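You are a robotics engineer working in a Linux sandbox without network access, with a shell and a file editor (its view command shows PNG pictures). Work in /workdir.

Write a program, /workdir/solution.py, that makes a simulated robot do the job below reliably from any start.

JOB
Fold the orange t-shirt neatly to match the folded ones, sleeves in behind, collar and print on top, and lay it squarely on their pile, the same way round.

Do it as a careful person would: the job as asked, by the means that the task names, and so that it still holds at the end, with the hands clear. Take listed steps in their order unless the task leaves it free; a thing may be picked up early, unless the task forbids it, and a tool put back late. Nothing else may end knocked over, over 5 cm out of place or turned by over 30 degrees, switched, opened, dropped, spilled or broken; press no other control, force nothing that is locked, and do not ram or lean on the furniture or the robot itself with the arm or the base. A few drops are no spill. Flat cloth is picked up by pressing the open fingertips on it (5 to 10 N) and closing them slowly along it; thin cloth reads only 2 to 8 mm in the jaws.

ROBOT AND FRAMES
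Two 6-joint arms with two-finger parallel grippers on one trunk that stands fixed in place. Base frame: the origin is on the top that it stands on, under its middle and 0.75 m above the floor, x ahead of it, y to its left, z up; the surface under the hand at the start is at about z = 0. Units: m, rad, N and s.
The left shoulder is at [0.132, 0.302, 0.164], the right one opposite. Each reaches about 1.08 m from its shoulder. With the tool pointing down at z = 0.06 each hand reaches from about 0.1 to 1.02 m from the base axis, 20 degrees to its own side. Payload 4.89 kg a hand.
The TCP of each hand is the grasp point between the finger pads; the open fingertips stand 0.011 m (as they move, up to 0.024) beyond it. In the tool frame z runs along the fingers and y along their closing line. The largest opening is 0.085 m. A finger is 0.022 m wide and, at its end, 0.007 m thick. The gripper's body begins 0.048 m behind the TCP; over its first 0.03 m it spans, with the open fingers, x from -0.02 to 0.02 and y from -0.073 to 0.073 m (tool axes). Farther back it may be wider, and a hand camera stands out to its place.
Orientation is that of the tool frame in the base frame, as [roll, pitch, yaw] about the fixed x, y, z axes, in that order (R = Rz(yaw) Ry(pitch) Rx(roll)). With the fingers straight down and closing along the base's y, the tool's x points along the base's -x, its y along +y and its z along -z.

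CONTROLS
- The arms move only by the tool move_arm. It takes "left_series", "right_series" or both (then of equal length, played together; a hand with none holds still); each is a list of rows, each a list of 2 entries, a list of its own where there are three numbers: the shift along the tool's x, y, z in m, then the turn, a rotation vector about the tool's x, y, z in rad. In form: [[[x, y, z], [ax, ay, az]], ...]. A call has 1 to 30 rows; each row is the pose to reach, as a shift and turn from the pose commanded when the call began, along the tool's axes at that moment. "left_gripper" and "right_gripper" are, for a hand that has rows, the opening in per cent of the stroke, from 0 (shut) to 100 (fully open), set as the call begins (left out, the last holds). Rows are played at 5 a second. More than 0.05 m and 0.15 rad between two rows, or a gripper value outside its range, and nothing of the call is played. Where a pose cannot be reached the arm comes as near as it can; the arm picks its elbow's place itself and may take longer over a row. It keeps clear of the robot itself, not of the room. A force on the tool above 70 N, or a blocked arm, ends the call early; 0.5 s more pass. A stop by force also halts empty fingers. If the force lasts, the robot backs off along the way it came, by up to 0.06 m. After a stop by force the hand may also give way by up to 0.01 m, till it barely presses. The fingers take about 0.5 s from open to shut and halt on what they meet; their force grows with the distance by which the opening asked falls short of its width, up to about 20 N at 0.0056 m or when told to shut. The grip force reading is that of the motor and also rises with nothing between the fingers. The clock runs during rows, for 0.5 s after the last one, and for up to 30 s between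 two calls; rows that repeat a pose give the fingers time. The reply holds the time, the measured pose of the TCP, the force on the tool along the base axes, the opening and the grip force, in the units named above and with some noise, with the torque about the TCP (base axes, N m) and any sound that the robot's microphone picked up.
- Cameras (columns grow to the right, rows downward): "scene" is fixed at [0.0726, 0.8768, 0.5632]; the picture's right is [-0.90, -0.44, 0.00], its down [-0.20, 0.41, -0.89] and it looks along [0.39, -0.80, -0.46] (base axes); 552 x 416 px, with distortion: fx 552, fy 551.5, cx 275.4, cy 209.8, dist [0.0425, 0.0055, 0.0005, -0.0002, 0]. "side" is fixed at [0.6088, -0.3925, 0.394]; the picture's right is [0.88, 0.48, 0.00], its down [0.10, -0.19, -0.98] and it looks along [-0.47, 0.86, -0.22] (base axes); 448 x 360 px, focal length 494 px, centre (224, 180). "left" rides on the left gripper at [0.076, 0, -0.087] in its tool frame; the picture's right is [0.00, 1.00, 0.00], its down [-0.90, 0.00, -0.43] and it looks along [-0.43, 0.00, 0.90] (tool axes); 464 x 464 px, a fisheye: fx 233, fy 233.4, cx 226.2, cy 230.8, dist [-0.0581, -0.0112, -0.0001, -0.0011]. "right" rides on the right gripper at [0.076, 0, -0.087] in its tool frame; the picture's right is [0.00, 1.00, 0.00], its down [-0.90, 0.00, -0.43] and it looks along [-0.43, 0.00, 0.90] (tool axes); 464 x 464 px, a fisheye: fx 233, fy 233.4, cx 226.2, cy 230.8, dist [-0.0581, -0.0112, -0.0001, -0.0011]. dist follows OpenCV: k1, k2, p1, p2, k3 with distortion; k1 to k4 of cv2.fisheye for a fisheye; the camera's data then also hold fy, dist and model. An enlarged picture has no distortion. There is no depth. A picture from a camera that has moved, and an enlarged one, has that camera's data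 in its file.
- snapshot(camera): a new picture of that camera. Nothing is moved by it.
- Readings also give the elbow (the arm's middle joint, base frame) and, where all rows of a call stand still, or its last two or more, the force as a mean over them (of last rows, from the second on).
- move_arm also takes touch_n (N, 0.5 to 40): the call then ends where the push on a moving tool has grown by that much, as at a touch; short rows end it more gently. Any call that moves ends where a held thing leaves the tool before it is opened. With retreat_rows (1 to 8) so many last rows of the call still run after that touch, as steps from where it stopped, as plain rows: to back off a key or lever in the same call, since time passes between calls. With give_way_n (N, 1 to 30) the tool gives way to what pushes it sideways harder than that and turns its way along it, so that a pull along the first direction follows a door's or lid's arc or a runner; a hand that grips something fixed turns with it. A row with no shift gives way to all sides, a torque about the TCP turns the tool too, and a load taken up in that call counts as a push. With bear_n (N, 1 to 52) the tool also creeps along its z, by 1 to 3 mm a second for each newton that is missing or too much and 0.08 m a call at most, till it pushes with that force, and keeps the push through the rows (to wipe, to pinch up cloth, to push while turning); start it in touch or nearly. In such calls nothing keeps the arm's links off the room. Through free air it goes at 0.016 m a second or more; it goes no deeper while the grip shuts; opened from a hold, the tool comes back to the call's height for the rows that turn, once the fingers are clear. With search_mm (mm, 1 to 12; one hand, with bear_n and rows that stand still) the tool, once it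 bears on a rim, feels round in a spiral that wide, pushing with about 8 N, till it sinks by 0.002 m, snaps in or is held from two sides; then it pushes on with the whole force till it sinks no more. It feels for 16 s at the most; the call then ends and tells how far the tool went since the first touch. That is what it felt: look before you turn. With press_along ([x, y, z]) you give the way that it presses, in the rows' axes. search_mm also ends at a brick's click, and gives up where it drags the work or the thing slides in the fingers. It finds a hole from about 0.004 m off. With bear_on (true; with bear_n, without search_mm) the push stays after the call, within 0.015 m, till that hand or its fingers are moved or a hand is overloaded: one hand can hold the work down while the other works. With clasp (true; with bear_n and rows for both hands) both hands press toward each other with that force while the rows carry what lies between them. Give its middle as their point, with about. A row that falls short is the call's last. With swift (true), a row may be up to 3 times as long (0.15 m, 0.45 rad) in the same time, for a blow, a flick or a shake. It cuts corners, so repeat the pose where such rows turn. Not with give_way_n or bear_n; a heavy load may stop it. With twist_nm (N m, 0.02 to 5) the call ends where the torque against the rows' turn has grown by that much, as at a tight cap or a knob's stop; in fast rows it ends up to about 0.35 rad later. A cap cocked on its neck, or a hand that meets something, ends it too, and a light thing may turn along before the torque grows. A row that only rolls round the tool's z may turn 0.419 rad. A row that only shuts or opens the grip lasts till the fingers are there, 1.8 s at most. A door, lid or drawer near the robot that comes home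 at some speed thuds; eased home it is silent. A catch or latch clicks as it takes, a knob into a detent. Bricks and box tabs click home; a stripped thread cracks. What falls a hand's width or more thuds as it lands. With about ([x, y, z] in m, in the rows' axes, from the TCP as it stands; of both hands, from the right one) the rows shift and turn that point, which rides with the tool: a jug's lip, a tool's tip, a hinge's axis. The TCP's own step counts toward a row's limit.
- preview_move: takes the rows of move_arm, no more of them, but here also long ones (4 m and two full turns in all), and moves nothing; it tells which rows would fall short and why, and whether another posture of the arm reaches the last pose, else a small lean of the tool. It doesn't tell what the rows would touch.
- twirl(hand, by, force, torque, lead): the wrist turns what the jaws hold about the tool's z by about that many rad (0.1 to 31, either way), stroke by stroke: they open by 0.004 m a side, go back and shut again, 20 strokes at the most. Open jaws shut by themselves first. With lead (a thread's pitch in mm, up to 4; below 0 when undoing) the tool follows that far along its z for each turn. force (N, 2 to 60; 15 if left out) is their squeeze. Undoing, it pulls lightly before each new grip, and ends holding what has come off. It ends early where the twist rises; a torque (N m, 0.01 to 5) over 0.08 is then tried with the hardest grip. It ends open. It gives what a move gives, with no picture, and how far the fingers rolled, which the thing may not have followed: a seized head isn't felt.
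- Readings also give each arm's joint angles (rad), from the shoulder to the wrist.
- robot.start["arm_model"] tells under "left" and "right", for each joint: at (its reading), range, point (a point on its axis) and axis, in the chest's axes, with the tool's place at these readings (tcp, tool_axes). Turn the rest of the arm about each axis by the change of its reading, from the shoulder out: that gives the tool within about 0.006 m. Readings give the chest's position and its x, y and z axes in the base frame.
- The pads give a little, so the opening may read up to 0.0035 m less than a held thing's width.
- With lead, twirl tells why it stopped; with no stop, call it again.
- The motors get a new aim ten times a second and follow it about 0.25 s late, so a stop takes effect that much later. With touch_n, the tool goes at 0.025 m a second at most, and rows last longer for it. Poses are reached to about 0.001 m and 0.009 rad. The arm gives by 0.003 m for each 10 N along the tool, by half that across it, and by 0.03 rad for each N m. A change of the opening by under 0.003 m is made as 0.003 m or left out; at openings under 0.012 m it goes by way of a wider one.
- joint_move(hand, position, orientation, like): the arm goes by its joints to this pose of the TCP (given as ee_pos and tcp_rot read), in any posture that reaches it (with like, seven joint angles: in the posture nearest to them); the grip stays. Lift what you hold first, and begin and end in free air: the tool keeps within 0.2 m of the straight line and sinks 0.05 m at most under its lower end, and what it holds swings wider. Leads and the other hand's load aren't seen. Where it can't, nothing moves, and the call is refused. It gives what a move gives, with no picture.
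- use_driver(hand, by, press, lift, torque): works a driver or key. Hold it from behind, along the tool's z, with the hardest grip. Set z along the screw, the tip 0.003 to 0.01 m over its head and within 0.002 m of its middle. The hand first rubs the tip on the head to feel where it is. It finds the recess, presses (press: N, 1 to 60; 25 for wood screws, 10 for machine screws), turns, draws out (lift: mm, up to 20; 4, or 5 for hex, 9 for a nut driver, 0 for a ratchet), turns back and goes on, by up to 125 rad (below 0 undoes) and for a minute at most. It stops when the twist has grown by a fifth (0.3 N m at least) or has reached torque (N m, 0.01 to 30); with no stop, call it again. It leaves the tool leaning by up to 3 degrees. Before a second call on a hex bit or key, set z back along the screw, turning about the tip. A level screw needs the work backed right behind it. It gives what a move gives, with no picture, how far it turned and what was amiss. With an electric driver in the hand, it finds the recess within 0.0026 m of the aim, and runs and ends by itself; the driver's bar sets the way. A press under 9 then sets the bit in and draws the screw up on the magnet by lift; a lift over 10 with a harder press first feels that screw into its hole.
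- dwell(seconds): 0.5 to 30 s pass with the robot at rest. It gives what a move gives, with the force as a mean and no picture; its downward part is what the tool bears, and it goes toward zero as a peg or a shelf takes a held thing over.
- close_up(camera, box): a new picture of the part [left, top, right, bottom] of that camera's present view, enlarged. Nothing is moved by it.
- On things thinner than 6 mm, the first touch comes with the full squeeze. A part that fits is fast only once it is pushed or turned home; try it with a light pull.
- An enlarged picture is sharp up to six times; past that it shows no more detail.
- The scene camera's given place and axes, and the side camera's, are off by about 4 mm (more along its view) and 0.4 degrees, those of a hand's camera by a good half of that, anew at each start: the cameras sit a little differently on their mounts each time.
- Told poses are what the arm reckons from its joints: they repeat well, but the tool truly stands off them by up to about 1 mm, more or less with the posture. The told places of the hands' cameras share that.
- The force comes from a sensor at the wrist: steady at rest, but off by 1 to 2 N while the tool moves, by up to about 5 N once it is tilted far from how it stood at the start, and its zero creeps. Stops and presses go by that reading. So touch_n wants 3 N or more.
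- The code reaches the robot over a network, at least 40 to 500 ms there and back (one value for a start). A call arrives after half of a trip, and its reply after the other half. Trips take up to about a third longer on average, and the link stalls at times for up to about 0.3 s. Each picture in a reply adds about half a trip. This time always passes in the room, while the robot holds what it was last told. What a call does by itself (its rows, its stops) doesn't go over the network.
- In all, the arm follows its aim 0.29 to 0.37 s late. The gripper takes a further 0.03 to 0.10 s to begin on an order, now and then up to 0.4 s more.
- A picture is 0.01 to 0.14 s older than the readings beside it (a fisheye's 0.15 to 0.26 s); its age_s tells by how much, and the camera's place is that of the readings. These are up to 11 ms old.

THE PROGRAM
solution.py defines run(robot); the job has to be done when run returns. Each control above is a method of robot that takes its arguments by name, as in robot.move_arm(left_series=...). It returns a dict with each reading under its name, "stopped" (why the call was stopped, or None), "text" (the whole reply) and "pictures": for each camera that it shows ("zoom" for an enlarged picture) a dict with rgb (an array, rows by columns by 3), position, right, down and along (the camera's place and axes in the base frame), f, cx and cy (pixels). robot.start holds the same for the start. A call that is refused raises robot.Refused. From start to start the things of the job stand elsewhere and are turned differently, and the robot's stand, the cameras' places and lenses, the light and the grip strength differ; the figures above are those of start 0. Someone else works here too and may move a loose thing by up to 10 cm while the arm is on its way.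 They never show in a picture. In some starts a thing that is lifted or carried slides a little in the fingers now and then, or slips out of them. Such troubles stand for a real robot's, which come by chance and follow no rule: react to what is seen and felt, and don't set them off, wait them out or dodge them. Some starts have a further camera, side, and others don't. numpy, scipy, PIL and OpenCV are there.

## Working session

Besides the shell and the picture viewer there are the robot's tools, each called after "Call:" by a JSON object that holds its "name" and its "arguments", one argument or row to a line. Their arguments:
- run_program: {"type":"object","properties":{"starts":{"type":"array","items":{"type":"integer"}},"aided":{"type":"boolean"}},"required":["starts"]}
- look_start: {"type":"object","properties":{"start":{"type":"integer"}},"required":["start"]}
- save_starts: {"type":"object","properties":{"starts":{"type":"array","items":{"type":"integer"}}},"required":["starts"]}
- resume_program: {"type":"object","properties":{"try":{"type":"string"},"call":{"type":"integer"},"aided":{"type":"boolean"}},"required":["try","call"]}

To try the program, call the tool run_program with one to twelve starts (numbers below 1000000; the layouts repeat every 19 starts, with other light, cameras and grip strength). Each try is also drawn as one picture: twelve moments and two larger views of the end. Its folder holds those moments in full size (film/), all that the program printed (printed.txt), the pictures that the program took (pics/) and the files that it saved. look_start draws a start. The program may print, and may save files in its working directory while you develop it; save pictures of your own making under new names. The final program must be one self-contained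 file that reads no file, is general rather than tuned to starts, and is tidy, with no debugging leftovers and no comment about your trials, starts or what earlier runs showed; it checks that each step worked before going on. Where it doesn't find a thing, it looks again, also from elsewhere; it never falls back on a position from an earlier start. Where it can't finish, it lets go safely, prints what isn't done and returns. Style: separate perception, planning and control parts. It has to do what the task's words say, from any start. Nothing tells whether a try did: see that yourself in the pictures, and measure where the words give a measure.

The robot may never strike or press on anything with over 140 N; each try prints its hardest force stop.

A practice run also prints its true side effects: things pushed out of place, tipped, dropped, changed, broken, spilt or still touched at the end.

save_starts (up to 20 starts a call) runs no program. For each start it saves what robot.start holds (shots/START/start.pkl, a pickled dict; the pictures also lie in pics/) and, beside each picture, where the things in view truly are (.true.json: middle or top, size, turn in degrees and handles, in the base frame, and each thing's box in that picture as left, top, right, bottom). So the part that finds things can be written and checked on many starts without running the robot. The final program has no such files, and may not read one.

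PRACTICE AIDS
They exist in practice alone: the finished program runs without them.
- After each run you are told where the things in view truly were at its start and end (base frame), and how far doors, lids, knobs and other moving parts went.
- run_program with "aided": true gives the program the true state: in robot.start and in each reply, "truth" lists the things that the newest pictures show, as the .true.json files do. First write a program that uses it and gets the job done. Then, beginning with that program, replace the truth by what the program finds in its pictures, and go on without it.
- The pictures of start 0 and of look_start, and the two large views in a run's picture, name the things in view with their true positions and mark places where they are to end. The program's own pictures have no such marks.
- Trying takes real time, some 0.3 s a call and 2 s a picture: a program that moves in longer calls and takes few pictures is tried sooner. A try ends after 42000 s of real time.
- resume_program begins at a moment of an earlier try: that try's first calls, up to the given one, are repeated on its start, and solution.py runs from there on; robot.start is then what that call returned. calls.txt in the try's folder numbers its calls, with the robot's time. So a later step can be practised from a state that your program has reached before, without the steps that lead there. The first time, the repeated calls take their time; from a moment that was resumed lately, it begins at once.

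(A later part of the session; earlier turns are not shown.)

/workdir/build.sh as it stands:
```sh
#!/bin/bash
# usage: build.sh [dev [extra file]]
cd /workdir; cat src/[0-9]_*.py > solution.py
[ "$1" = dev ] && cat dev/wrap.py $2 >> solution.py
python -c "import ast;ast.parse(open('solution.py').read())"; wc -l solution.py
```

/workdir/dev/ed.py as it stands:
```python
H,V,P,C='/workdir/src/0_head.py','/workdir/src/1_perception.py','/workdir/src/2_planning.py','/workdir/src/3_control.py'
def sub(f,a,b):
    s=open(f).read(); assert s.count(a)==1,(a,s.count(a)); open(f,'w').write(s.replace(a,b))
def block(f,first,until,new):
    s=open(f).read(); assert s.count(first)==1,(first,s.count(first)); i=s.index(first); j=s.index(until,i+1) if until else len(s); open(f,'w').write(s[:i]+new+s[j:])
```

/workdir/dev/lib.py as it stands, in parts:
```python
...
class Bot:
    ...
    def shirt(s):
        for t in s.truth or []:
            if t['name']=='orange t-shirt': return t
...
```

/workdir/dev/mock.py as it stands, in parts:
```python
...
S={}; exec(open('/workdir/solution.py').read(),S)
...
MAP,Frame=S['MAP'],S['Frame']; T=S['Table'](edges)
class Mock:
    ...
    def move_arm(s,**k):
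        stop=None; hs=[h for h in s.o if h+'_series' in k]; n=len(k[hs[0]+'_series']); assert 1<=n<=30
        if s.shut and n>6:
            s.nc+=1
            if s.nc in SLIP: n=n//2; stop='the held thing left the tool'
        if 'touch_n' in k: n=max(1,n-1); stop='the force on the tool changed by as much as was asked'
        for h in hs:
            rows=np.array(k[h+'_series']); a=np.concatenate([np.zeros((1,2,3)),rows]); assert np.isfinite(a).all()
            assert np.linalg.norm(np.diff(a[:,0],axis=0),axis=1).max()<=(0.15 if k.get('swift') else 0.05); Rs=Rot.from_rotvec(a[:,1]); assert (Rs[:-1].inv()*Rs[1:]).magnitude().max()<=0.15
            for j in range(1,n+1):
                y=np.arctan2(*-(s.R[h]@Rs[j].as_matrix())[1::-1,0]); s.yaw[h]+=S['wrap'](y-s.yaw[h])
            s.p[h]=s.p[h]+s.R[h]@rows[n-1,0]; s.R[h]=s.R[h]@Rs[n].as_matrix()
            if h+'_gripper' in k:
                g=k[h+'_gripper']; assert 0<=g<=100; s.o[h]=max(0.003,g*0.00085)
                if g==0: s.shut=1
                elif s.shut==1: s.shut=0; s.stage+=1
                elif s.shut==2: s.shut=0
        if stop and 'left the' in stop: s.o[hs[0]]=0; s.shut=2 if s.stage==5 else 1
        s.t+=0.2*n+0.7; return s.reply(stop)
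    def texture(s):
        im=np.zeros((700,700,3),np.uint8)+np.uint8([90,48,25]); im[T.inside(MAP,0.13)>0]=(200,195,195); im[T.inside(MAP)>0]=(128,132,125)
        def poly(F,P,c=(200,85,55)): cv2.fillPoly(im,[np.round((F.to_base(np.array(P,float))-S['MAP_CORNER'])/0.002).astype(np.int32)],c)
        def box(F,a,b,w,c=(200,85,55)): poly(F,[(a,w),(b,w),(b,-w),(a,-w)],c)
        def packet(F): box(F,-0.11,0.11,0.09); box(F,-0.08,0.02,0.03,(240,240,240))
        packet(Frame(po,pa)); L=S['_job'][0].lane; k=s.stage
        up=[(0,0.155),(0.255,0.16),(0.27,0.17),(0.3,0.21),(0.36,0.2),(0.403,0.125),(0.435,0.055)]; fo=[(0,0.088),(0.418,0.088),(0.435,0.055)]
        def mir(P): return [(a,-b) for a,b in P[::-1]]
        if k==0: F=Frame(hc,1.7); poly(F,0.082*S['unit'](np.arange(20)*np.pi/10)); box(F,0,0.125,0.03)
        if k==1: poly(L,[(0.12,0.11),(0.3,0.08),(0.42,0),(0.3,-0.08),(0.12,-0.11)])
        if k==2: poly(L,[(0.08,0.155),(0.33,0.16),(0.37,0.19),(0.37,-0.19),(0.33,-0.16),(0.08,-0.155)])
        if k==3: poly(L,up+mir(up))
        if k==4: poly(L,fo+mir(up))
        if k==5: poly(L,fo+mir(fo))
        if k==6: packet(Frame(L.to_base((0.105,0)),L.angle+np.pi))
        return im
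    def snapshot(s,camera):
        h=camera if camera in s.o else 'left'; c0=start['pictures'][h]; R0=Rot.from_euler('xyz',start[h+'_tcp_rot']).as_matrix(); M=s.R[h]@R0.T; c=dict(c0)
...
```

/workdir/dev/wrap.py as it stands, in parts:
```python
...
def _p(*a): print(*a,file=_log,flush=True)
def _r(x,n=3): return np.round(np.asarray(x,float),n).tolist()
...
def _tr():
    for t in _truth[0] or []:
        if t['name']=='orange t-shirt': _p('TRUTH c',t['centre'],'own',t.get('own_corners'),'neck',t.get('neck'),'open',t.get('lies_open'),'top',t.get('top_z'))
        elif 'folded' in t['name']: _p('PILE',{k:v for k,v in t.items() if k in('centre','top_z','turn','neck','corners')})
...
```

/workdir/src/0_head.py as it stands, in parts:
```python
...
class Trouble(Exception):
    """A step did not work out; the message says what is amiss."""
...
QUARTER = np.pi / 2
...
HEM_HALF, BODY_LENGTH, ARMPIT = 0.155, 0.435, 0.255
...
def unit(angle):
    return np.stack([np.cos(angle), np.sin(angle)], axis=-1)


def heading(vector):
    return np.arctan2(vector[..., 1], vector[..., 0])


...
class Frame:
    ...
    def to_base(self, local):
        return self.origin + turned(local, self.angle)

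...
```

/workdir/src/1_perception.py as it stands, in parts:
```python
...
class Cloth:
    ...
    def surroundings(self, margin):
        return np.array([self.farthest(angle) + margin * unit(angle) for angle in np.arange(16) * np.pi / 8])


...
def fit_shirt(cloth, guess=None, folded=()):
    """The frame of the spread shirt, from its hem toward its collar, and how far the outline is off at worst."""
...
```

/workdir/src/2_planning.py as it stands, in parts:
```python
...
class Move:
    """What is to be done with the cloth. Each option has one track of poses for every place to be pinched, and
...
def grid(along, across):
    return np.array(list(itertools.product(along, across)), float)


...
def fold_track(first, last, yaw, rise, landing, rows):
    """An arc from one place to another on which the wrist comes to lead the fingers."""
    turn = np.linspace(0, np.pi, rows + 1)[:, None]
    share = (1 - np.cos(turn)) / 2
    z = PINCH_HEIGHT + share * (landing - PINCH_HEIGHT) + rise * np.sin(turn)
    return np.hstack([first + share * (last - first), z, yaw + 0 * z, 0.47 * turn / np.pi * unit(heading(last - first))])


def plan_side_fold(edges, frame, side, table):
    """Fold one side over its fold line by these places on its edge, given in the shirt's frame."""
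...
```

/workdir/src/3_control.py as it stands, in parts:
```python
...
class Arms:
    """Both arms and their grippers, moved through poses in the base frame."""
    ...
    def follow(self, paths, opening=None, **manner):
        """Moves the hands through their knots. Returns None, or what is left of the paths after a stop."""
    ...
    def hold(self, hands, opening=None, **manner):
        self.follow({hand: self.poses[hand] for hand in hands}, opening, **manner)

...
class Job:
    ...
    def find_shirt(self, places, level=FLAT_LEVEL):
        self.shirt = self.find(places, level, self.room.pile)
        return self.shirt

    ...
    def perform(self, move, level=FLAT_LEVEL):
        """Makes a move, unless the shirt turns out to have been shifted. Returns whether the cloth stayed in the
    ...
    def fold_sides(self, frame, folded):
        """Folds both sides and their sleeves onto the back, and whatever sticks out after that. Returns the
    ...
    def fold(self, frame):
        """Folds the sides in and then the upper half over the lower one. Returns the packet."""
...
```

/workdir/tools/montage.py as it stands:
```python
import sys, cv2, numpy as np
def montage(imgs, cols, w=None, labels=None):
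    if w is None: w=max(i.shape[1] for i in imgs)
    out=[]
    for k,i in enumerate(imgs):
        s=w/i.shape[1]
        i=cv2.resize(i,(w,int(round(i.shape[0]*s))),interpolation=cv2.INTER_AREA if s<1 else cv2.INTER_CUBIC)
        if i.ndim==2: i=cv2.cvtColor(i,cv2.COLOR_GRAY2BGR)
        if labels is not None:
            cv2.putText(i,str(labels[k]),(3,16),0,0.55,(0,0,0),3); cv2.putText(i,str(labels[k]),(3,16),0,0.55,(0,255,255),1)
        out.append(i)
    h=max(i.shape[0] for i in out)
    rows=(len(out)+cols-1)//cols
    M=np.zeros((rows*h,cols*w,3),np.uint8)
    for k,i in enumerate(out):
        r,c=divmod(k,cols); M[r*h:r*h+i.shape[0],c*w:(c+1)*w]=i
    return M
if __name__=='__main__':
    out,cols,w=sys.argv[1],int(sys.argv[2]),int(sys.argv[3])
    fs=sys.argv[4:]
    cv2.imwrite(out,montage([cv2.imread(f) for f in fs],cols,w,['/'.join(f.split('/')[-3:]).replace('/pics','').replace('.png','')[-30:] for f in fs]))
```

```bash
cd /workdir; export OMP_NUM_THREADS=1 OPENBLAS_NUM_THREADS=1; cat > /tmp/e.py <<'EOF'
exec(open('/workdir/dev/ed.py').read())
block(C,'    def fold_sides(self, frame, folded):','    def fold(self, frame):','''    def fold_sides(self, frame, folded):
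        """Folds both sides and their sleeves onto the back, and whatever sticks out after that. Returns the
        shirt's frame."""
        misfit = 0.0
        for side in (1, -1, 1):
            for _ in range(3):
                edges = (overhangs if side in folded else side_edges)(self.shirt, frame, side)
                if not edges:
                    break
                with contextlib.suppress(Missed):
                    self.perform(plan_side_fold(edges, frame, side, self.table))
                    folded = {*folded, side}
                seen, misfit = fit_shirt(self.find_shirt(self.shirt.surroundings(0.02)), frame, folded)
                frame = seen if misfit < 0.03 else frame
        if misfit > 0.03 or len(folded) < 2:
            raise Trouble("the sides could not be folded in")
        return frame

''')
EOF
python /tmp/e.py; python - <<'EOF'
s=open('/workdir/dev/mock.py').read()
s=s.replace("elif s.shut==1: s.shut=0; s.stage+=1","elif s.shut==1: s.shut=0; s.stage+=1; s.rel=(s.p[h].copy(),s.yaw[h])")
s=s.replace("        return im\n","""        if k>=7 and s.rel[0][2]<0.07:
            a=s.rel[1]+np.pi/2; a+=np.pi*(np.cos(a-pa)<0); packet(Frame(s.rel[0][:2]+0.1*S['unit'](a),a))
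        return im
""")
open('/workdir/dev/mock.py','w').write(s)
EOF
./build.sh dev; python dev/mock.py 3; grep -v '^  #' /tmp/mock_start3/log.txt | cut -c1-200 | tail -14; python tools/top.py 300 -4 0 runs/020_start{118,120,127,121,85,112}
```

```text
1381 solution.py
38 s real, t=165
PACKET ([-0.225, -0.029], -47.9, [0.208, 0.17])
STEP plan_tow after #74 t=123
CARRY cost 3.6 gap 0.031 cpu 0.3 l [0.375, 0.046] yaw -44 lean [0.0, 0.0]
  view left [-0.02, -0.31, 0.31, -1.62, -0.03, -0.02] cpu 0.1
  view left [0.08, -0.2, 0.34, 0.16, 0.01, -0.13] cpu 0.1
  view right [-0.04, -0.12, 0.33, 1.95, 0.11, 0.04] cpu 0.1
FOUND v10 #88 c=[-0.012, -0.24] area=0.040 span=0.281 unseen=0.00 white=1584
PACKET ([-0.012, -0.239], -3.0, [0.219, 0.179])
STEP plan_tow after #88 t=149
CARRY cost 1.5 gap 0.027 cpu 0.1 r [-0.113, -0.234] yaw 87 lean [0.01, 0.2]
  transit cpu 0.7
  view right [-0.17, -0.04, 0.34, -0.1, -0.14, -0.18] cpu 0.1
FOUND v11 #98 c=[-0.228, -0.03] area=0.033 span=0.254 unseen=0.00 white=1295
PACKET ([-0.228, -0.03], -48.0, [0.199, 0.162])
```

View /workdir/viz/a.png

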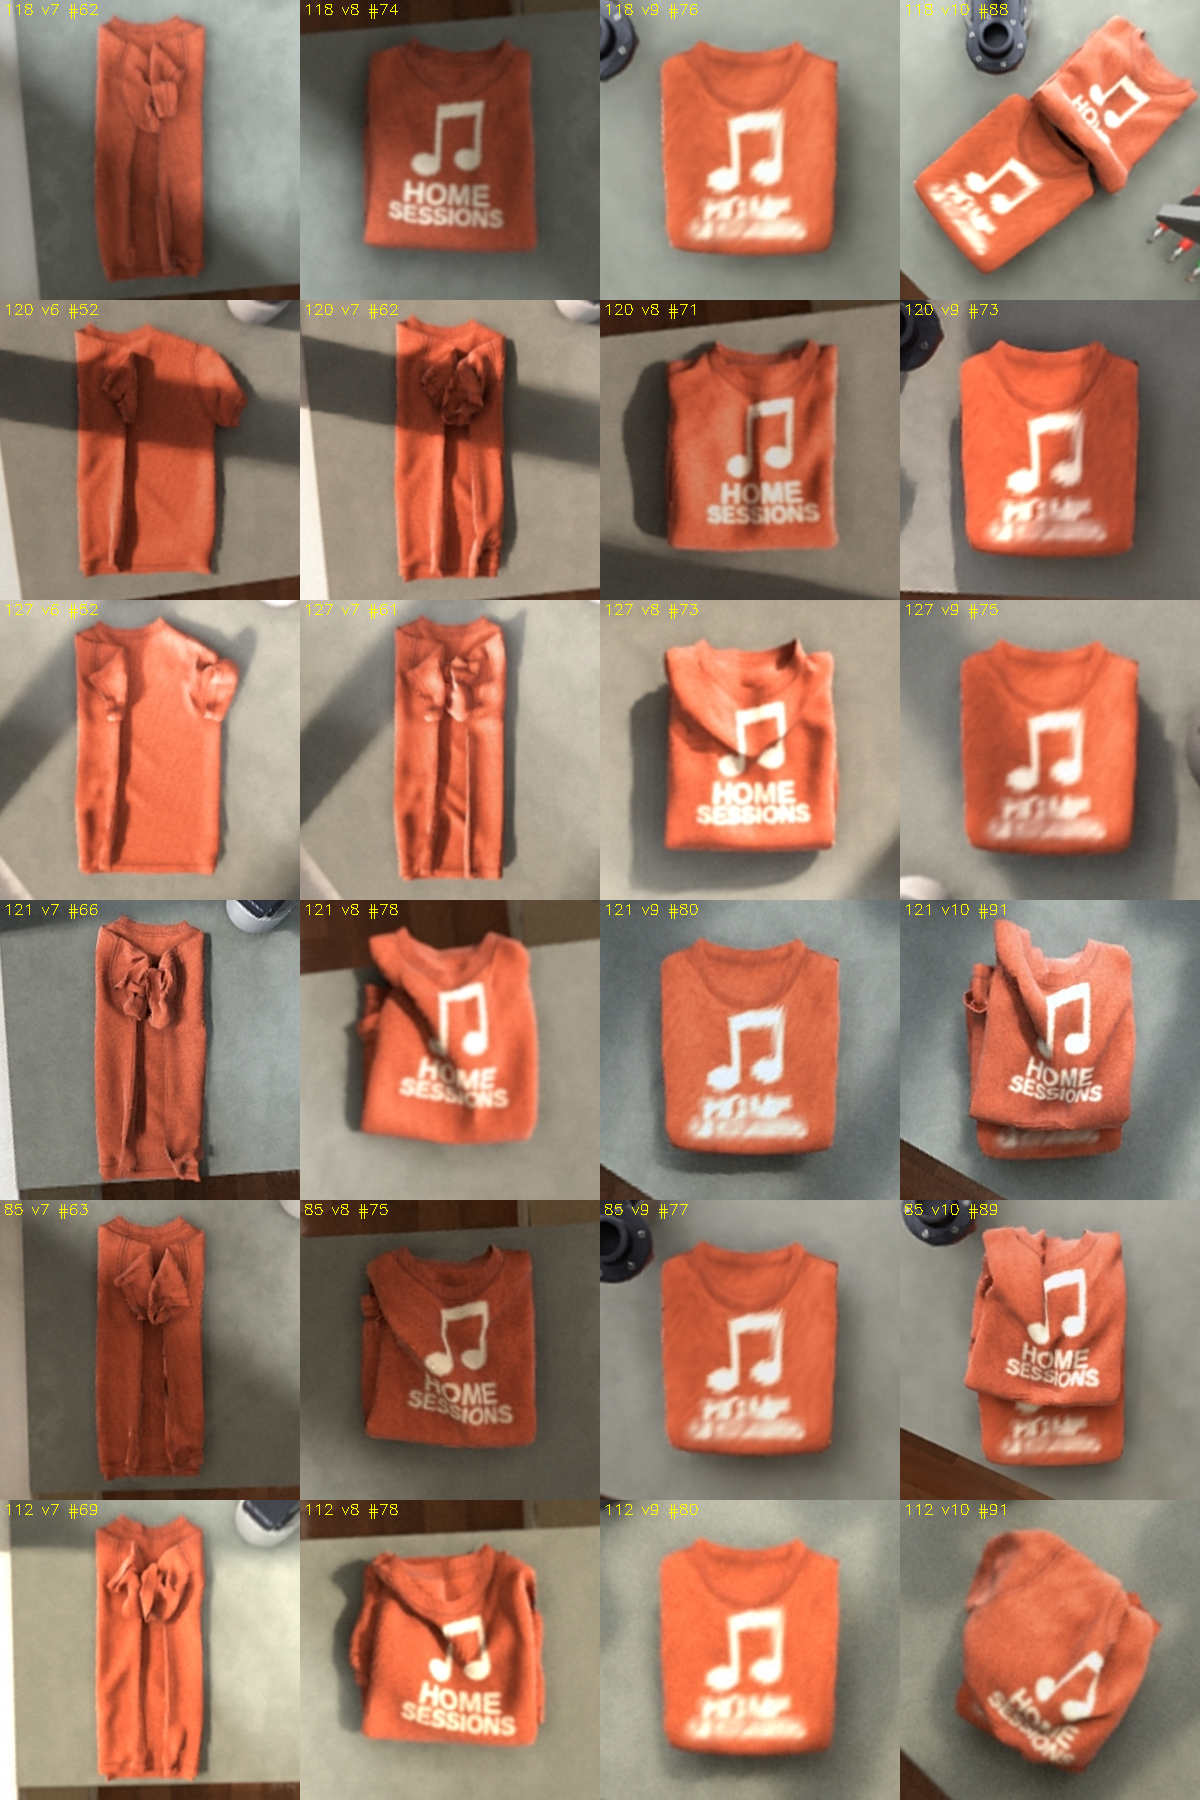

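```bash
cd /workdir; export OMP_NUM_THREADS=1 OPENBLAS_NUM_THREADS=1; cat > dev/v2.py <<'EOF'
_S=int(_os.getcwd().split('start')[-1]); _K=(_S//19)%4; _P,_R=_K%2,_K//2
_step=[None]
def plan_half_fold(shoulders, frame):
    if _job[0].lane: _p('STEP plan_half_fold P%d R%d'%(_P,_R),_r(shoulders)); _step[0]='half'
    depth,opening,tilt=((0.012,0.04,0.12),(0.022,0.03,0.0))[_P]
    back=depth+opening/2-0.028
    ends = [frame.to_base([(along - depth, across), (BODY_LENGTH + 0.003 - along + back, across)]) for along, across in shoulders]
    def track(first,last,yaw):
        t=fold_track(first, last, frame.angle + yaw, 0.17, 0.048, 18); t[:,4:]+=np.linspace(tilt,0,len(t))[:,None]*unit(frame.angle); return t
    return Move([[track(first,last,yaw) for (first, last), yaw in zip(ends, yaws)]
                 for yaws in QUARTER + grid(*[(0.0, 0.35, -0.35)] * 2)], opening, (0.06,0.045)[_R], undo_on_slip=True)
_k=[0]
def _shots(arms,hands,name):
    _k[0]+=1
    for cam in hands:
        r=arms.robot.snapshot(camera=cam); cv2.imwrite('x%02d_%s_%s.png'%(_k[0],name,cam),r['pictures'][cam]['rgb'][:,:,::-1])
    _p('AT',name); _tr()
_pinch0=Arms.pinch
def _pinch(self,poses,opening,force):
    _pinch0(self,poses,opening,force)
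    if _step[0]=='half': _shots(self,poses,'closed')
Arms.pinch=_pinch
_rel0=Arms.release
def _release(self,way_out,opening):
    if _step[0] is None: return _rel0(self,way_out,opening)
    step,_step[0]=_step[0],None
    _shots(self,way_out,step+'_before'); self.hold(way_out,opening); _shots(self,way_out,step+'_open')
    if step=='half' and _R and all(np.ndim(p)==2 for p in way_out.values()):
        new={}
        for h,p in way_out.items():
            f=unit(heading(p[0]-self.poses[h])); a=self.poses[h]+(*(0.045*f),0.012,0,0,0); new[h]=np.array([a,(*a[:2],*p[1,2:])])
        way_out=new
    self.follow(way_out); _shots(self,way_out,step+'_left')
Arms.release=_release
_pt=plan_tow
def plan_tow(*a):
    _step[0]='tow'; return _pt(*a)
EOF
./build.sh dev dev/v2.py; for i in 3 5; do python dev/mock.py $i; done; grep -c . /tmp/mock_start5/log.txt; grep -A25 "STEP plan_half" /tmp/mock_start5/log.txt | cut -c1-180; python -c "
used=set(range(20))|{24,31,32,35,38,43,57,58,60,62,63,64,65,69,70,72,73,74,84,85,88,91,95,98,105,112,118,120,121,127}
L=[0,3,7,12,1,8,16,17,4,10,13,15]
print([152+19*(k%4)+l for k,l in enumerate(L)])"
```

```text
1418 solution.py
38 s real, t=166
31 s real, t=135
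120
STEP plan_half_fold P0 R0 [[0.432, 0.075], [0.432, -0.075]]
CARRY cost 0.3 gap 0.035 cpu 0.7 r [0.326, -0.148] yaw 143 lean [-0.07, -0.1] l [0.206, -0.058] yaw -37 lean [-0.07, -0.1]
  #63 t=99.2 (0s) n=16 left_gripper=47.1 l [0.206, -0.058, 0.116] o=0.0400 F=[0, 0, 0] r [0.326, -0.148, 0.116] o=0.0400 F=[0, 0, 0] 
  #65 t=100.5 (0s) n=3 left_gripper=47.1 l [0.206, -0.058, 0.025] o=0.0400 F=[0, 0, 0] r [0.326, -0.148, 0.025] o=0.0400 F=[0, 0, 0] 
  #66 t=101.4 (0s) n=1 bear_n=6.0 l [0.206, -0.058, 0.025] o=0.0400 F=[0, 0, 0] r [0.326, -0.148, 0.025] o=0.0400 F=[0, 0, 0] 
  #67 t=102.3 (0s) n=1 left_gripper=0.0 l [0.206, -0.058, 0.027] o=0.0030 F=[0, 0, 0] r [0.326, -0.148, 0.027] o=0.0030 F=[0, 0, 0] 
AT closed
  #70 t=106.6 (0s) n=18 l [0.452, 0.27, 0.048] o=0.0030 F=[0, 0, 0] r [0.572, 0.18, 0.048] o=0.0030 F=[0, 0, 0] 
AT half_before
  #73 t=107.5 (0s) n=1 left_gripper=70.6 l [0.452, 0.27, 0.048] o=0.0600 F=[0, 0, 0] r [0.572, 0.18, 0.048] o=0.0600 F=[0, 0, 0] 
AT half_open
  #76 t=108.8 (0s) n=3 l [0.464, 0.286, 0.148] o=0.0600 F=[0, 0, 0] r [0.584, 0.196, 0.148] o=0.0600 F=[0, 0, 0] 
AT half_left
  view right [0.39, 0.19, 0.3, 2.5, 0.01, 0.02] cpu 0.1
  #79 t=111.5 (0s) n=10 left_gripper=58.8 l [0.577, 0.384, 0.42] o=0.0500 F=[0, 0, 0] r [0.394, 0.194, 0.299] o=0.0500 F=[0, 0, 0] 
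FOUND v08 #80 c=[0.454, 0.148] area=0.040 span=0.281 unseen=0.00 white=1563
PACKET ([0.454, 0.148], 53.1, [0.22, 0.18])
  view right [0.04, -0.15, 0.31, 2.5, 0.01, -0.01] cpu 0.1
  #81 t=114.8 (0s) n=13 left_gripper=58.8 l [0.577, 0.384, 0.42] o=0.0500 F=[0, 0, 0] r [0.043, -0.148, 0.307] o=0.0500 F=[0, 0, 0] 
FOUND v09 #82 c=[0.105, -0.197] area=0.036 span=0.264 unseen=0.00 white=1429
PACKET ([0.105, -0.197], -24.2, [0.207, 0.17])
STEP plan_tow after #82 t=115
CARRY cost 0.1 gap 0.032 cpu 0.2 l [0.393, 0.067] yaw -37 lean [0.0, 0.0]
  #83 t=117.9 (0s) n=12 left_gripper=58.8 l [0.393, 0.067, 0.116] o=0.0500 F=[0, 0, 0] r [-0.072, -0.287, 0.42] o=0.0500 F=[0, 0, 0] 
  #85 t=119.2 (0s) n=3 left_gripper=58.8 l [0.393, 0.067, 0.022] o=0.0500 F=[0, 0, 0] 
  #86 t=120.1 (0s) n=1 bear_n=6.0 l [0.393, 0.067, 0.022] o=0.0500 F=[0, 0, 0] 
[152, 174, 197, 221, 153, 179, 206, 226, 156, 181, 203, 224]
```

Call:
{"name": "run_program", "arguments": {
  "starts": [152,174,197,221,153,179,206,226,156,181,203,224],
  "aided": true
}}

```text
start 152: the program ran to its end; ended at 176 s after 92 calls; force stops 0; side effects: none; picture: runs/022_start152/film.png
truly, at the start (base frame, m): orange t-shirt middle [0.285, 0.34, 0.034], its own corners (two of the hem, then the upper outer ends) [[0.365, 0.335, 0.001], [0.293, 0.332, 0.001], [0.243, 0.441, 0.001], [0.331, 0.273, 0.001]], the middle of its top edge [0.206, 0.361, 0.01], 18% lying open; window handle middle [0.779, 0.006, 0.377], turned to 0.0 degrees (shut 0.0, open 90.0)
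truly, at the end (base frame, m): orange t-shirt middle [0.111, -0.225, 0.055], its own corners (two of the hem, then the upper outer ends) [[0.184, -0.236, 0.058], [0.163, -0.286, 0.049], [0.15, -0.282, 0.052], [0.157, -0.208, 0.05]], the middle of its top edge [0.214, -0.263, 0.041], 26% lying open; folded orange t-shirt middle [0.107, -0.221, 0.031], turned -111.0 degrees; folded orange t-shirt middle [0.12, -0.223, 0.01], turned -112.0 degrees; red plug middle [0.212, -0.441, 0.007], turned 90.0 degrees; red plug middle [0.212, -0.483, 0.007], turned 90.0 degrees; green plug middle [0.212, -0.524, 0.007], turned 90.0 degrees; green plug middle [0.212, -0.566, 0.007], turned 90.0 degrees; red patch lead middle [0.341, -0.462, 0.003]
truly, parts that move: window handle turns from 0 (shut) to 90 (open) degrees: 0 at the start, 0 to 0 on the way, 0 at the end; window sash turns from 0 (shut) to 80 (open) degrees: 0 at the start, 0 to 0 on the way, 0 at the end; synthesizer tune knob turns from 0 (shut) to 270 (open) degrees: 135 at the start, 135 to 135 on the way, 135 at the end
3531 s real, t=176

start 174: the program ran to its end; ended at 315 s after 150 calls; force stops 0; side effects: none; picture: runs/022_start174/film.png
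truly, at the start (base frame, m): orange t-shirt middle [0.36, 0.197, 0.034], its own corners (two of the hem, then the upper outer ends) [[0.409, 0.135, 0.001], [0.359, 0.186, 0.001], [0.407, 0.296, 0.001], [0.34, 0.118, 0.001]], the middle of its top edge [0.322, 0.27, 0.01], 18% lying open; window handle middle [0.414, -0.334, 0.377], turned to 0.0 degrees (shut 0.0, open 90.0)
truly, at the end (base frame, m): orange t-shirt middle [-0.216, -0.011, 0.057], its own corners (two of the hem, then the upper outer ends) [[-0.141, -0.049, 0.057], [-0.154, -0.067, 0.062], [-0.257, -0.064, 0.056], [-0.129, -0.005, 0.054]], the middle of its top edge [-0.166, -0.109, 0.048], 25% lying open; folded orange t-shirt middle [-0.223, -0.031, 0.031], turned -139.0 degrees; folded orange t-shirt middle [-0.22, -0.037, 0.01], turned -140.0 degrees; red plug middle [-0.304, -0.249, 0.007], turned 45.0 degrees; red plug middle [-0.333, -0.279, 0.007], turned 45.0 degrees; green plug middle [-0.362, -0.308, 0.007], turned 45.0 degrees; red patch lead middle [-0.227, -0.356, 0.003]; green plug middle [-0.392, -0.337, 0.007], turned 45.0 degrees; window handle middle [0.414, -0.334, 0.377], turned to 0.0 degrees (shut 0.0, open 90.0); green patch lead middle [-0.285, -0.414, 0.003]
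truly, parts that move: window handle turns from 0 (shut) to 90 (open) degrees: 0 at the start, 0 to 0 on the way, 0 at the end; window sash turns from 0 (shut) to 80 (open) degrees: 0 at the start, 0 to 0 on the way, 0 at the end; synthesizer tune knob turns from 0 (shut) to 270 (open) degrees: 135 at the start, 135 to 135 on the way, 135 at the end; synthesizer speed knob turns from 0 (shut) to 270 (open) degrees: 135 at the start, 135 to 135 on the way, 135 at the end
Not done: the shirt does not lie squarely on the pile.
5056 s real, t=315

start 197: the program ran to its end; ended at 218 s after 96 calls; force stops 0; side effects: none; picture: runs/022_start197/film.png
truly, at the start (base frame, m): orange t-shirt middle [0.245, 0.155, 0.034], its own corners (two of the hem, then the upper outer ends) [[0.301, 0.099, 0.001], [0.245, 0.144, 0.001], [0.28, 0.259, 0.001], [0.235, 0.075, 0.001]], the middle of its top edge [0.198, 0.224, 0.01], 18% lying open
truly, at the end (base frame, m): orange t-shirt middle [-0.307, -0.042, 0.058], its own corners (two of the hem, then the upper outer ends) [[-0.226, 0.009, 0.072], [-0.244, -0.098, 0.054], [-0.259, -0.071, 0.061], [-0.299, -0.037, 0.047]], the middle of its top edge [-0.208, -0.049, 0.057], 24% lying open; folded orange t-shirt middle [-0.286, -0.051, 0.031], turned -102.0 degrees; folded orange t-shirt middle [-0.282, -0.053, 0.01], turned -104.0 degrees; red plug middle [-0.374, -0.32, 0.007], turned 45.0 degrees; red plug middle [-0.404, -0.35, 0.007], turned 45.0 degrees
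truly, parts that move: window handle turns from 0 (shut) to 90 (open) degrees: 0 at the start, 0 to 0 on the way, 0 at the end; window sash turns from 0 (shut) to 80 (open) degrees: 0 at the start, 0 to 0 on the way, 0 at the end
3793 s real, t=218

start 221: the program ran to its end; ended at 568 s after 240 calls; force stops 0; side effects: none; picture: runs/022_start221/film.png
truly, at the start (base frame, m): orange t-shirt middle [0.449, 0.492, 0.034], its own corners (two of the hem, then the upper outer ends) [[0.526, 0.512, 0.001], [0.459, 0.487, 0.001], [0.378, 0.575, 0.001], [0.514, 0.442, 0.001]], the middle of its top edge [0.367, 0.487, 0.01], 18% lying open; window handle middle [0.829, 0.156, 0.377], turned to 0.0 degrees (shut 0.0, open 90.0); folded orange t-shirt middle [0.185, -0.069, 0.031], turned -89.0 degrees; folded orange t-shirt middle [0.193, -0.067, 0.01], turned -90.0 degrees
truly, at the end (base frame, m): orange t-shirt middle [0.45, 0.155, 0.006], its own corners (two of the hem, then the upper outer ends) [[0.259, 0.234, 0.005], [0.456, 0.418, 0.002], [0.625, 0.147, 0.001], [0.364, -0.007, 0.007]], the middle of its top edge [0.552, -0.001, 0.003], 85% lying open; window handle middle [0.829, 0.156, 0.377], turned to 0.0 degrees (shut 0.0, open 90.0)
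truly, parts that move: window handle turns from 0 (shut) to 90 (open) degrees: 0 at the start, 0 to 0 on the way, 0 at the end; synthesizer tune knob turns from 0 (shut) to 270 (open) degrees: 135 at the start, 135 to 135 on the way, 135 at the end; window sash turns from 0 (shut) to 80 (open) degrees: 0 at the start, 0 to 0 on the way, 0 at the end
Not done: the shirt could not be spread flat.
7358 s real, t=568

start 153: the program ran to its end; ended at 205 s after 95 calls; force stops 0; side effects: none; picture: runs/022_start153/film.png
truly, at the start (base frame, m): orange t-shirt middle [0.376, 0.096, 0.034], its own corners (two of the hem, then the upper outer ends) [[0.44, 0.049, 0.001], [0.378, 0.085, 0.001], [0.396, 0.204, 0.001], [0.378, 0.015, 0.001]], the middle of its top edge [0.32, 0.157, 0.01], 18% lying open
truly, at the end (base frame, m): orange t-shirt middle [-0.274, -0.061, 0.054], its own corners (two of the hem, then the upper outer ends) [[-0.17, -0.044, 0.052], [-0.19, -0.119, 0.051], [-0.322, -0.151, 0.014], [-0.209, -0.046, 0.05]], the middle of its top edge [-0.191, -0.125, 0.054], 27% lying open; folded orange t-shirt middle [-0.261, -0.06, 0.031], turned -117.0 degrees; folded orange t-shirt middle [-0.251, -0.061, 0.01], turned -118.0 degrees; red plug middle [-0.304, -0.32, 0.007], turned 45.0 degrees; red plug middle [-0.333, -0.35, 0.007], turned 45.0 degrees
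truly, parts that move: window handle turns from 0 (shut) to 90 (open) degrees: 0 at the start, 0 to 0 on the way, 0 at the end
3830 s real, t=205

start 179: the program ran to its end; ended at 272 s after 111 calls; force stops 0; side effects: none; picture: runs/022_start179/film.png
truly, at the start (base frame, m): orange t-shirt middle [0.34, 0.191, 0.034], its own corners (two of the hem, then the upper outer ends) [[0.389, 0.128, 0.001], [0.34, 0.18, 0.001], [0.389, 0.289, 0.001], [0.32, 0.112, 0.001]], the middle of its top edge [0.304, 0.265, 0.009], 18% lying open
truly, at the end (base frame, m): orange t-shirt middle [-0.203, -0.077, 0.06], its own corners (two of the hem, then the upper outer ends) [[-0.108, -0.11, 0.068], [-0.146, -0.133, 0.059], [-0.208, -0.144, 0.057], [-0.152, -0.051, 0.047]], the middle of its top edge [-0.118, -0.139, 0.077], 24% lying open; folded orange t-shirt middle [-0.213, -0.091, 0.031], turned -131.0 degrees; folded orange t-shirt middle [-0.199, -0.101, 0.01], turned -135.0 degrees; red plug middle [-0.304, -0.32, 0.007], turned 45.0 degrees
truly, parts that move: window handle turns from 0 (shut) to 90 (open) degrees: 0 at the start, 0 to 0 on the way, 0 at the end; window sash turns from 0 (shut) to 80 (open) degrees: 0 at the start, 0 to 0 on the way, 0 at the end; synthesizer tune knob turns from 0 (shut) to 270 (open) degrees: 135 at the start, 135 to 135 on the way, 135 at the end; synthesizer speed knob turns from 0 (shut) to 270 (open) degrees: 135 at the start, 135 to 135 on the way, 135 at the end; synthesizer decay knob turns from 0 (shut) to 270 (open) degrees: 135 at the start, 135 to 135 on the way, 135 at the end; synthesizer level knob turns from 0 (shut) to 270 (open) degrees: 135 at the start, 135 to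 135 on the way, 135 at the end
4310 s real, t=271

start 206: the program ran to its end; ended at 176 s after 93 calls; force stops 0; side effects: window handle2 is still touched; picture: runs/022_start206/film.png
truly, at the start (base frame, m): orange t-shirt middle [0.318, 0.357, 0.034], its own corners (two of the hem, then the upper outer ends) [[0.397, 0.371, 0.001], [0.327, 0.351, 0.001], [0.253, 0.445, 0.001], [0.379, 0.303, 0.001]], the middle of its top edge [0.236, 0.358, 0.01], 18% lying open; window handle middle [0.779, 0.006, 0.377], turned to 0.0 degrees (shut 0.0, open 90.0); folded orange t-shirt middle [0.128, -0.183, 0.031], turned -76.0 degrees
truly, at the end (base frame, m): orange t-shirt middle [0.434, 0.159, 0.016], its own corners (two of the hem, then the upper outer ends) [[0.462, 0.261, 0.01], [0.552, 0.196, 0.014], [0.451, 0.053, 0.009], [0.357, 0.196, 0.014]], the middle of its top edge [0.523, 0.227, 0.013], 28% lying open; window handle middle [0.779, 0.006, 0.377], turned to -0.0 degrees (shut 0.0, open 90.0)
truly, parts that move: window handle turns from 0 (shut) to 90 (open) degrees: 0 at the start, 0 to 0 on the way, -0 at the end; window sash turns from 0 (shut) to 80 (open) degrees: 0 at the start, 0 to 0 on the way, 0 at the end
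Not done: a hand could not get to its place.
3222 s real, t=175

start 226: the program ran to its end; ended at 196 s after 95 calls; force stops 0; side effects: none; picture: runs/022_start226/film.png
truly, at the start (base frame, m): orange t-shirt middle [0.318, 0.128, 0.034], its own corners (two of the hem, then the upper outer ends) [[0.391, 0.096, 0.001], [0.323, 0.118, 0.001], [0.313, 0.237, 0.001], [0.338, 0.049, 0.001]], the middle of its top edge [0.25, 0.175, 0.01], 18% lying open; window handle middle [0.343, -0.405, 0.377], turned to 0.0 degrees (shut 0.0, open 90.0)
truly, at the end (base frame, m): orange t-shirt middle [-0.271, -0.039, 0.055], its own corners (two of the hem, then the upper outer ends) [[-0.187, -0.041, 0.056], [-0.199, -0.072, 0.054], [-0.24, -0.059, 0.05], [-0.214, -0.022, 0.056]], the middle of its top edge [-0.176, -0.075, 0.046], 27% lying open; folded orange t-shirt middle [-0.269, -0.053, 0.031], turned -117.0 degrees; folded orange t-shirt middle [-0.26, -0.054, 0.01], turned -118.0 degrees
truly, parts that move: window handle turns from 0 (shut) to 90 (open) degrees: 0 at the start, 0 to 0 on the way, 0 at the end; window sash turns from 0 (shut) to 80 (open) degrees: 0 at the start, 0 to 0 on the way, 0 at the end
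Not done: the shirt does not lie squarely on the pile.
3581 s real, t=196

start 156: the program ran to its end; ended at 226 s after 105 calls; force stops 0; side effects: none; picture: runs/022_start156/film.png
truly, at the start (base frame, m): orange t-shirt middle [0.344, 0.172, 0.034], its own corners (two of the hem, then the upper outer ends) [[0.401, 0.116, 0.001], [0.345, 0.16, 0.001], [0.379, 0.275, 0.001], [0.335, 0.091, 0.001]], the middle of its top edge [0.298, 0.24, 0.01], 18% lying open; window handle middle [0.414, -0.334, 0.377], turned to 0.0 degrees (shut 0.0, open 90.0)
truly, at the end (base frame, m): orange t-shirt middle [-0.228, 0.008, 0.055], its own corners (two of the hem, then the upper outer ends) [[-0.154, -0.058, 0.049], [-0.168, -0.087, 0.059], [-0.266, -0.047, 0.053], [-0.167, 0.07, 0.05]], the middle of its top edge [-0.171, -0.072, 0.062], 23% lying open; folded orange t-shirt middle [-0.253, 0.004, 0.031], turned -136.0 degrees; folded orange t-shirt middle [-0.245, -0.009, 0.01], turned -141.0 degrees; red plug middle [-0.304, -0.249, 0.007], turned 45.0 degrees; red plug middle [-0.333, -0.279, 0.007], turned 45.0 degrees; green plug middle [-0.362, -0.308, 0.007], turned 45.0 degrees; red patch lead middle [-0.227, -0.356, 0.003]; window handle middle [0.414, -0.334, 0.377], turned to 0.0 degrees (shut 0.0, open 90.0)
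truly, parts that move: window handle turns from 0 (shut) to 90 (open) degrees: 0 at the start, 0 to 0 on the way, 0 at the end; window sash turns from 0 (shut) to 80 (open) degrees: 0 at the start, 0 to 0 on the way, 0 at the end; synthesizer tune knob turns from 0 (shut) to 270 (open) degrees: 135 at the start, 135 to 135 on the way, 135 at the end; synthesizer speed knob turns from 0 (shut) to 270 (open) degrees: 135 at the start, 135 to 135 on the way, 135 at the end; synthesizer decay knob turns from 0 (shut) to 270 (open) degrees: 135 at the start, 135 to 135 on the way, 135 at the end
4091 s real, t=226

start 181: the program ran to its end; ended at 202 s after 94 calls; force stops 0; side effects: none; picture: runs/022_start181/film.png
truly, at the start (base frame, m): orange t-shirt middle [0.331, 0.11, 0.034], its own corners (two of the hem, then the upper outer ends) [[0.394, 0.061, 0.001], [0.333, 0.099, 0.001], [0.355, 0.217, 0.001], [0.331, 0.029, 0.001]], the middle of its top edge [0.278, 0.173, 0.01], 18% lying open; window handle middle [0.414, -0.405, 0.377], turned to 0.0 degrees (shut 0.0, open 90.0)
truly, at the end (base frame, m): orange t-shirt middle [-0.212, -0.067, 0.055], its own corners (two of the hem, then the upper outer ends) [[-0.111, -0.086, 0.052], [-0.138, -0.131, 0.053], [-0.199, -0.135, 0.055], [-0.153, -0.063, 0.058]], the middle of its top edge [-0.132, -0.123, 0.051], 26% lying open; folded orange t-shirt middle [-0.208, -0.075, 0.031], turned -122.0 degrees; folded orange t-shirt middle [-0.195, -0.076, 0.01], turned -124.0 degrees; red plug middle [-0.304, -0.32, 0.007], turned 45.0 degrees; red plug middle [-0.333, -0.35, 0.007], turned 45.0 degrees; green plug middle [-0.362, -0.379, 0.007], turned 45.0 degrees
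truly, parts that move: window handle turns from 0 (shut) to 90 (open) degrees: 0 at the start, 0 to 0 on the way, 0 at the end
3807 s real, t=202

start 203: the program ran to its end; ended at 182 s after 90 calls; force stops 0; side effects: window handle2 is still touched; picture: runs/022_start203/film.png
truly, at the start (base frame, m): orange t-shirt middle [0.273, 0.338, 0.034], its own corners (two of the hem, then the upper outer ends) [[0.346, 0.368, 0.001], [0.283, 0.334, 0.001], [0.19, 0.41, 0.001], [0.344, 0.298, 0.001]], the middle of its top edge [0.192, 0.321, 0.01], 18% lying open; window handle middle [0.779, 0.006, 0.377], turned to 0.0 degrees (shut 0.0, open 90.0)
truly, at the end (base frame, m): orange t-shirt middle [0.451, 0.176, 0.014], its own corners (two of the hem, then the upper outer ends) [[0.474, 0.248, 0.01], [0.515, 0.221, 0.009], [0.527, 0.187, 0.011], [0.42, 0.256, 0.013]], the middle of its top edge [0.529, 0.261, 0.002], 27% lying open
truly, parts that move: window handle turns from 0 (shut) to 90 (open) degrees: 0 at the start, 0 to 0 on the way, -0 at the end; window sash turns from 0 (shut) to 80 (open) degrees: 0 at the start, 0 to 0 on the way, 0 at the end
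Not done: a hand could not get to its place.
3198 s real, t=182

start 224: the program ran to its end; ended at 378 s after 168 calls; force stops 0; side effects: none; picture: runs/022_start224/film.png
truly, at the start (base frame, m): orange t-shirt middle [0.347, 0.184, 0.034], its own corners (two of the hem, then the upper outer ends) [[0.399, 0.123, 0.001], [0.347, 0.173, 0.001], [0.39, 0.284, 0.001], [0.331, 0.104, 0.001]], the middle of its top edge [0.306, 0.256, 0.01], 18% lying open
truly, at the end (base frame, m): orange t-shirt middle [0.348, 0.02, 0.005], its own corners (two of the hem, then the upper outer ends) [[0.224, 0.243, 0.011], [0.087, -0.005, 0.007], [0.379, -0.168, 0.019], [0.555, 0.18, 0.006]], the middle of its top edge [0.513, -0.081, 0.002], 89% lying open; window handle middle [0.414, -0.334, 0.377], turned to 0.0 degrees (shut 0.0, open 90.0)
truly, parts that move: window handle turns from 0 (shut) to 90 (open) degrees: 0 at the start, 0 to 0 on the way, 0 at the end; window sash turns from 0 (shut) to 80 (open) degrees: 0 at the start, 0 to 0 on the way, 0 at the end
Not done: the arms have no room to handle the shirt where it lies.
5727 s real, t=378
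```

```bash
cd /workdir; export OMP_NUM_THREADS=1 OPENBLAS_NUM_THREADS=1; for s in 152 174 197 221 153 179 206 226 156 181 203 224; do echo "== $s"; grep -E "^STEP|TROUBLE|MOVED|STOP|NOTE" runs/022_start$s/log.txt | sed 's/STEP plan_//; s/ after.*//' | cut -c1-150 | tr '\n' ';' | cut -c1-1100; echo; done; python tools/top.py 300 -5 0 runs/022_start{152,197,153,226,181,179}
```

```text
== 152
draw_out;corner_lift;hem_lift;side_fold;side_fold;half_fold P0 R0 [[0.424, 0.075], [0.418, -0.075]];tow;

== 174
draw_out;corner_lift;  #26 t=84.5 (203s) n=3 touch_n=3.0 l [0.289, 0.252, 0.481] o=0.0040 F=[1.2, -2.2, 0.5] r [0.578, -0.042, 0.479] o=0.0036 F=[-2.4, 1.9, 0.2] STOP stop;hem_lift;hem_lift;hem_lift;hem_lift;hem_lift;side_fold;side_fold;half_fold P1 R0 [[0.416, 0.075], [0.408, -0.075]];tow;tow;

== 197
draw_out;corner_lift;hem_lift;side_fold;side_fold;half_fold P0 R1 [[0.415, 0.075], [0.418, -0.075]];tow;

== 221
draw_out;corner_lift;  #26 t=74.3 (189s) n=2 touch_n=3.0 l [0.572, 0.342, 0.479] o=0.0036 F=[-1.7, -1.4, 0.2] r [0.245, 0.11, 0.48] o=0.0040 F=[1.9, 1.8, -0.5] STOP stoppe;hem_lift;hem_lift;hem_lift;hem_lift;hem_lift;hem_lift;hem_lift;hem_lift;hem_lift;hem_lift;hem_lift;corner_lift;TROUBLE in plan_carry : the arms have no room to handle the shirt where it lies;hem_lift;hem_lift;hem_lift;hem_lift;hem_lift;hem_lift;hem_lift;hem_lift;

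== 153
draw_out;corner_lift;  #26 t=83.3 (153s) n=2 touch_n=3.0 l [0.289, 0.186, 0.48] o=0.0032 F=[1.9, -2.2, -0.6] r [0.575, -0.1, 0.478] o=0.0041 F=[-1.8, 2.6, 0.8] STOP stoppe;hem_lift;side_fold;side_fold;half_fold P0 R0 [[0.43, 0.075], [0.42, -0.075]];tow;

== 179
draw_out;corner_lift;  #26 t=92.6 (219s) n=4 touch_n=3.0 l [0.308, 0.166, 0.479] o=0.0040 F=[1.7, -2.4, 0.0] r [0.565, -0.094, 0.48] o=0.0040 F=[-1.3, 1.4, -0.1] STOP stop;hem_lift;side_fold;side_fold;half_fold P1 R0 [[0.421, 0.075], [0.424, -0.075]];tow;  #92 t=230.9 (3s) n=15 left_gripper=58.8 l [0.016, -0.338, 0.287] o=0.0500 F=[0.1, -1.0, 0.0] r [-0.28, -0.288, 0.421] o=0.0497 F=[0.7, -0.1, 0.3]  N;  #93 t=232.2 (2s) n=1 l [0.016, -0.338, 0.287] o=0.0500 F=[0.1, -1.0, -0.1]  NOTE left hand out of reach, approached as far as the arm can: row 1 (ro;tow;

== 206
draw_out;corner_lift;  #26 t=73.2 (249s) n=3 touch_n=3.0 l [0.289, 0.283, 0.48] o=0.0061 F=[1.6, -0.8, -0.6] r [0.597, 0.013, 0.478] o=0.0041 F=[-1.1, 0.6, -0.3] STOP stop;hem_lift;side_fold;side_fold;half_fold P0 R1 [[0.435, 0.075], [0.42, -0.075]];  #75 t=156.7 (36s) n=4 l [0.472, 0.318, 0.058] o=0.0452 F=[-0.8, -1.0, -0.3] r [0.58, 0.212, 0.05] o=0.0456 F=[0.1, -1.4, -0.4]  NOTE right hand out ;  #78 t=159.1 (5s) n=19 left_gripper=58.8 l [0.472, 0.318, 0.092] o=0.0503 F=[-0.7, -0.4, -1.3] r [0.58, 0.211, 0.064] o=0.0503 F=[0.4, -1.0, -0.5]  N;  #81 t=162.9 (5s) n=16 left_gripper=58.8 l [0.444, 0.346, 0.136] o=0.0503 F=[-0.4, -1.0, -1.0] r [0.607, 0.182, 0.092] o=0.0503 F=[0.4, -1.1, -0.8]  ;TROUBLE in travel : a hand could not get to its place;TROUBLE in find : a hand could not get to its place;  #85 t=167.2 (3s) n=2 l [0.416, 0.374, 0.158] o=0.0503 F=[0.1, -1.0, -1.3] r [0.634, 0.152, 0.112] o=0.0503 F=[0.3, -0.8, -0.4]  NOTE right hand out ;  #86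 t=168.2 (4s) n=15 left_gripper=58.8 l [0.416, 0.374, 0.158] o=0.0503 F=[-0.1, -1.3, -0.9] r [0.633, 0.151, 0.124] o=0.0503 F=[0.4, -0.

== 226
draw_out;corner_lift;  #26 t=82.3 (147s) n=2 touch_n=3.0 l [0.202, 0.232, 0.48] o=0.0048 F=[1.4, -1.5, -0.6] r [0.491, -0.056, 0.478] o=0.0032 F=[-1.9, 2.6, -0.4] STOP sto;hem_lift;side_fold;side_fold;half_fold P1 R1 [[0.418, 0.075], [0.415, -0.075]];tow;

== 156
draw_out;corner_lift;  #26 t=86.6 (271s) n=3 touch_n=3.0 l [0.304, 0.238, 0.48] o=0.0052 F=[2.2, -0.9, -0.2] r [0.567, -0.035, 0.479] o=0.0059 F=[-1.9, 1.3, -0.5] STOP sto;hem_lift;side_fold;side_fold;half_fold P0 R0 [[0.423, 0.075], [0.406, -0.075]];tow;tow;

== 181
draw_out;corner_lift;  #26 t=79.2 (197s) n=3 touch_n=3.0 l [0.302, 0.173, 0.48] o=0.0049 F=[1.1, -2.3, 0.0] r [0.567, -0.103, 0.479] o=0.0035 F=[-1.6, 1.9, -0.4] STOP stop;hem_lift;side_fold;side_fold;half_fold P1 R0 [[0.419, 0.075], [0.411, -0.075]];tow;

== 203
draw_out;corner_lift;  #25 t=74.8 (183s) n=2 touch_n=3.0 l [0.272, 0.269, 0.48] o=0.0027 F=[1.7, -1.6, 0.0] r [0.602, 0.021, 0.477] o=0.0034 F=[-1.6, 1.4, -0.6] STOP stopp;hem_lift;side_fold;side_fold;half_fold P0 R1 [[0.424, 0.075], [0.424, -0.075]];  #72 t=160.4 (43s) n=4 l [0.471, 0.317, 0.059] o=0.0456 F=[-0.7, -1.2, 0.1] r [0.581, 0.213, 0.054] o=0.0448 F=[-0.4, 0.2, -0.3]  NOTE right hand out;  #75 t=163.6 (6s) n=16 left_gripper=58.8 l [0.47, 0.316, 0.092] o=0.0505 F=[-0.9, -0.2, -0.7] r [0.579, 0.212, 0.068] o=0.0502 F=[-0.1, 0.3, -0.2]  N;  #78 t=167.7 (5s) n=15 left_gripper=58.8 l [0.441, 0.344, 0.136] o=0.0505 F=[-0.9, -0.4, -0.2] r [0.607, 0.183, 0.09] o=0.0502 F=[-0.3, 0.2, -0.1]  N;TROUBLE in travel : a hand could not get to its place;TROUBLE in find : a hand could not get to its place;  #82 t=172.3 (4s) n=2 l [0.413, 0.371, 0.158] o=0.0505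 F=[-0.4, 0.1, -0.7] r [0.634, 0.154, 0.11] o=0.0502 F=[0.4, 0.1, 0.1]  NOTE right hand out of ;  #83 t=174.1 (5s) n=17 left_gripper=58.8 l [0.413, 0.371, 0.158] o=0.0505 F=[-0.3, 0.2, -0.7] r [0.633, 0.152, 0.126] o=0.0502 F=[-0.2, 0.

== 224
draw_out;corner_lift;  #25 t=78.0 (280s) n=3 touch_n=3.0 l [0.241, 0.247, 0.48] o=0.0047 F=[2.7, -2.0, -0.1] r [0.567, -0.013, 0.479] o=0.0040 F=[-2.9, 1.5, -1.7] STOP sto;hem_lift;hem_lift;hem_lift;hem_lift;hem_lift;hem_lift;hem_lift;hem_lift;hem_lift;hem_lift;hem_lift;corner_lift;  #157 t=358.5 (35s) n=2 touch_n=3.0 l [0.269, 0.226, 0.478] o=0.0051 F=[2.3, -1.5, -0.4] r [0.533, 0.012, 0.477] o=0.0044 F=[-2.0, 0.4, -1.1] STOP st;hem_lift;TROUBLE in plan_carry : the arms have no room to handle the shirt where it lies;hem_lift;TROUBLE in plan_carry : the arms have no room to handle the shirt where it lies;
```

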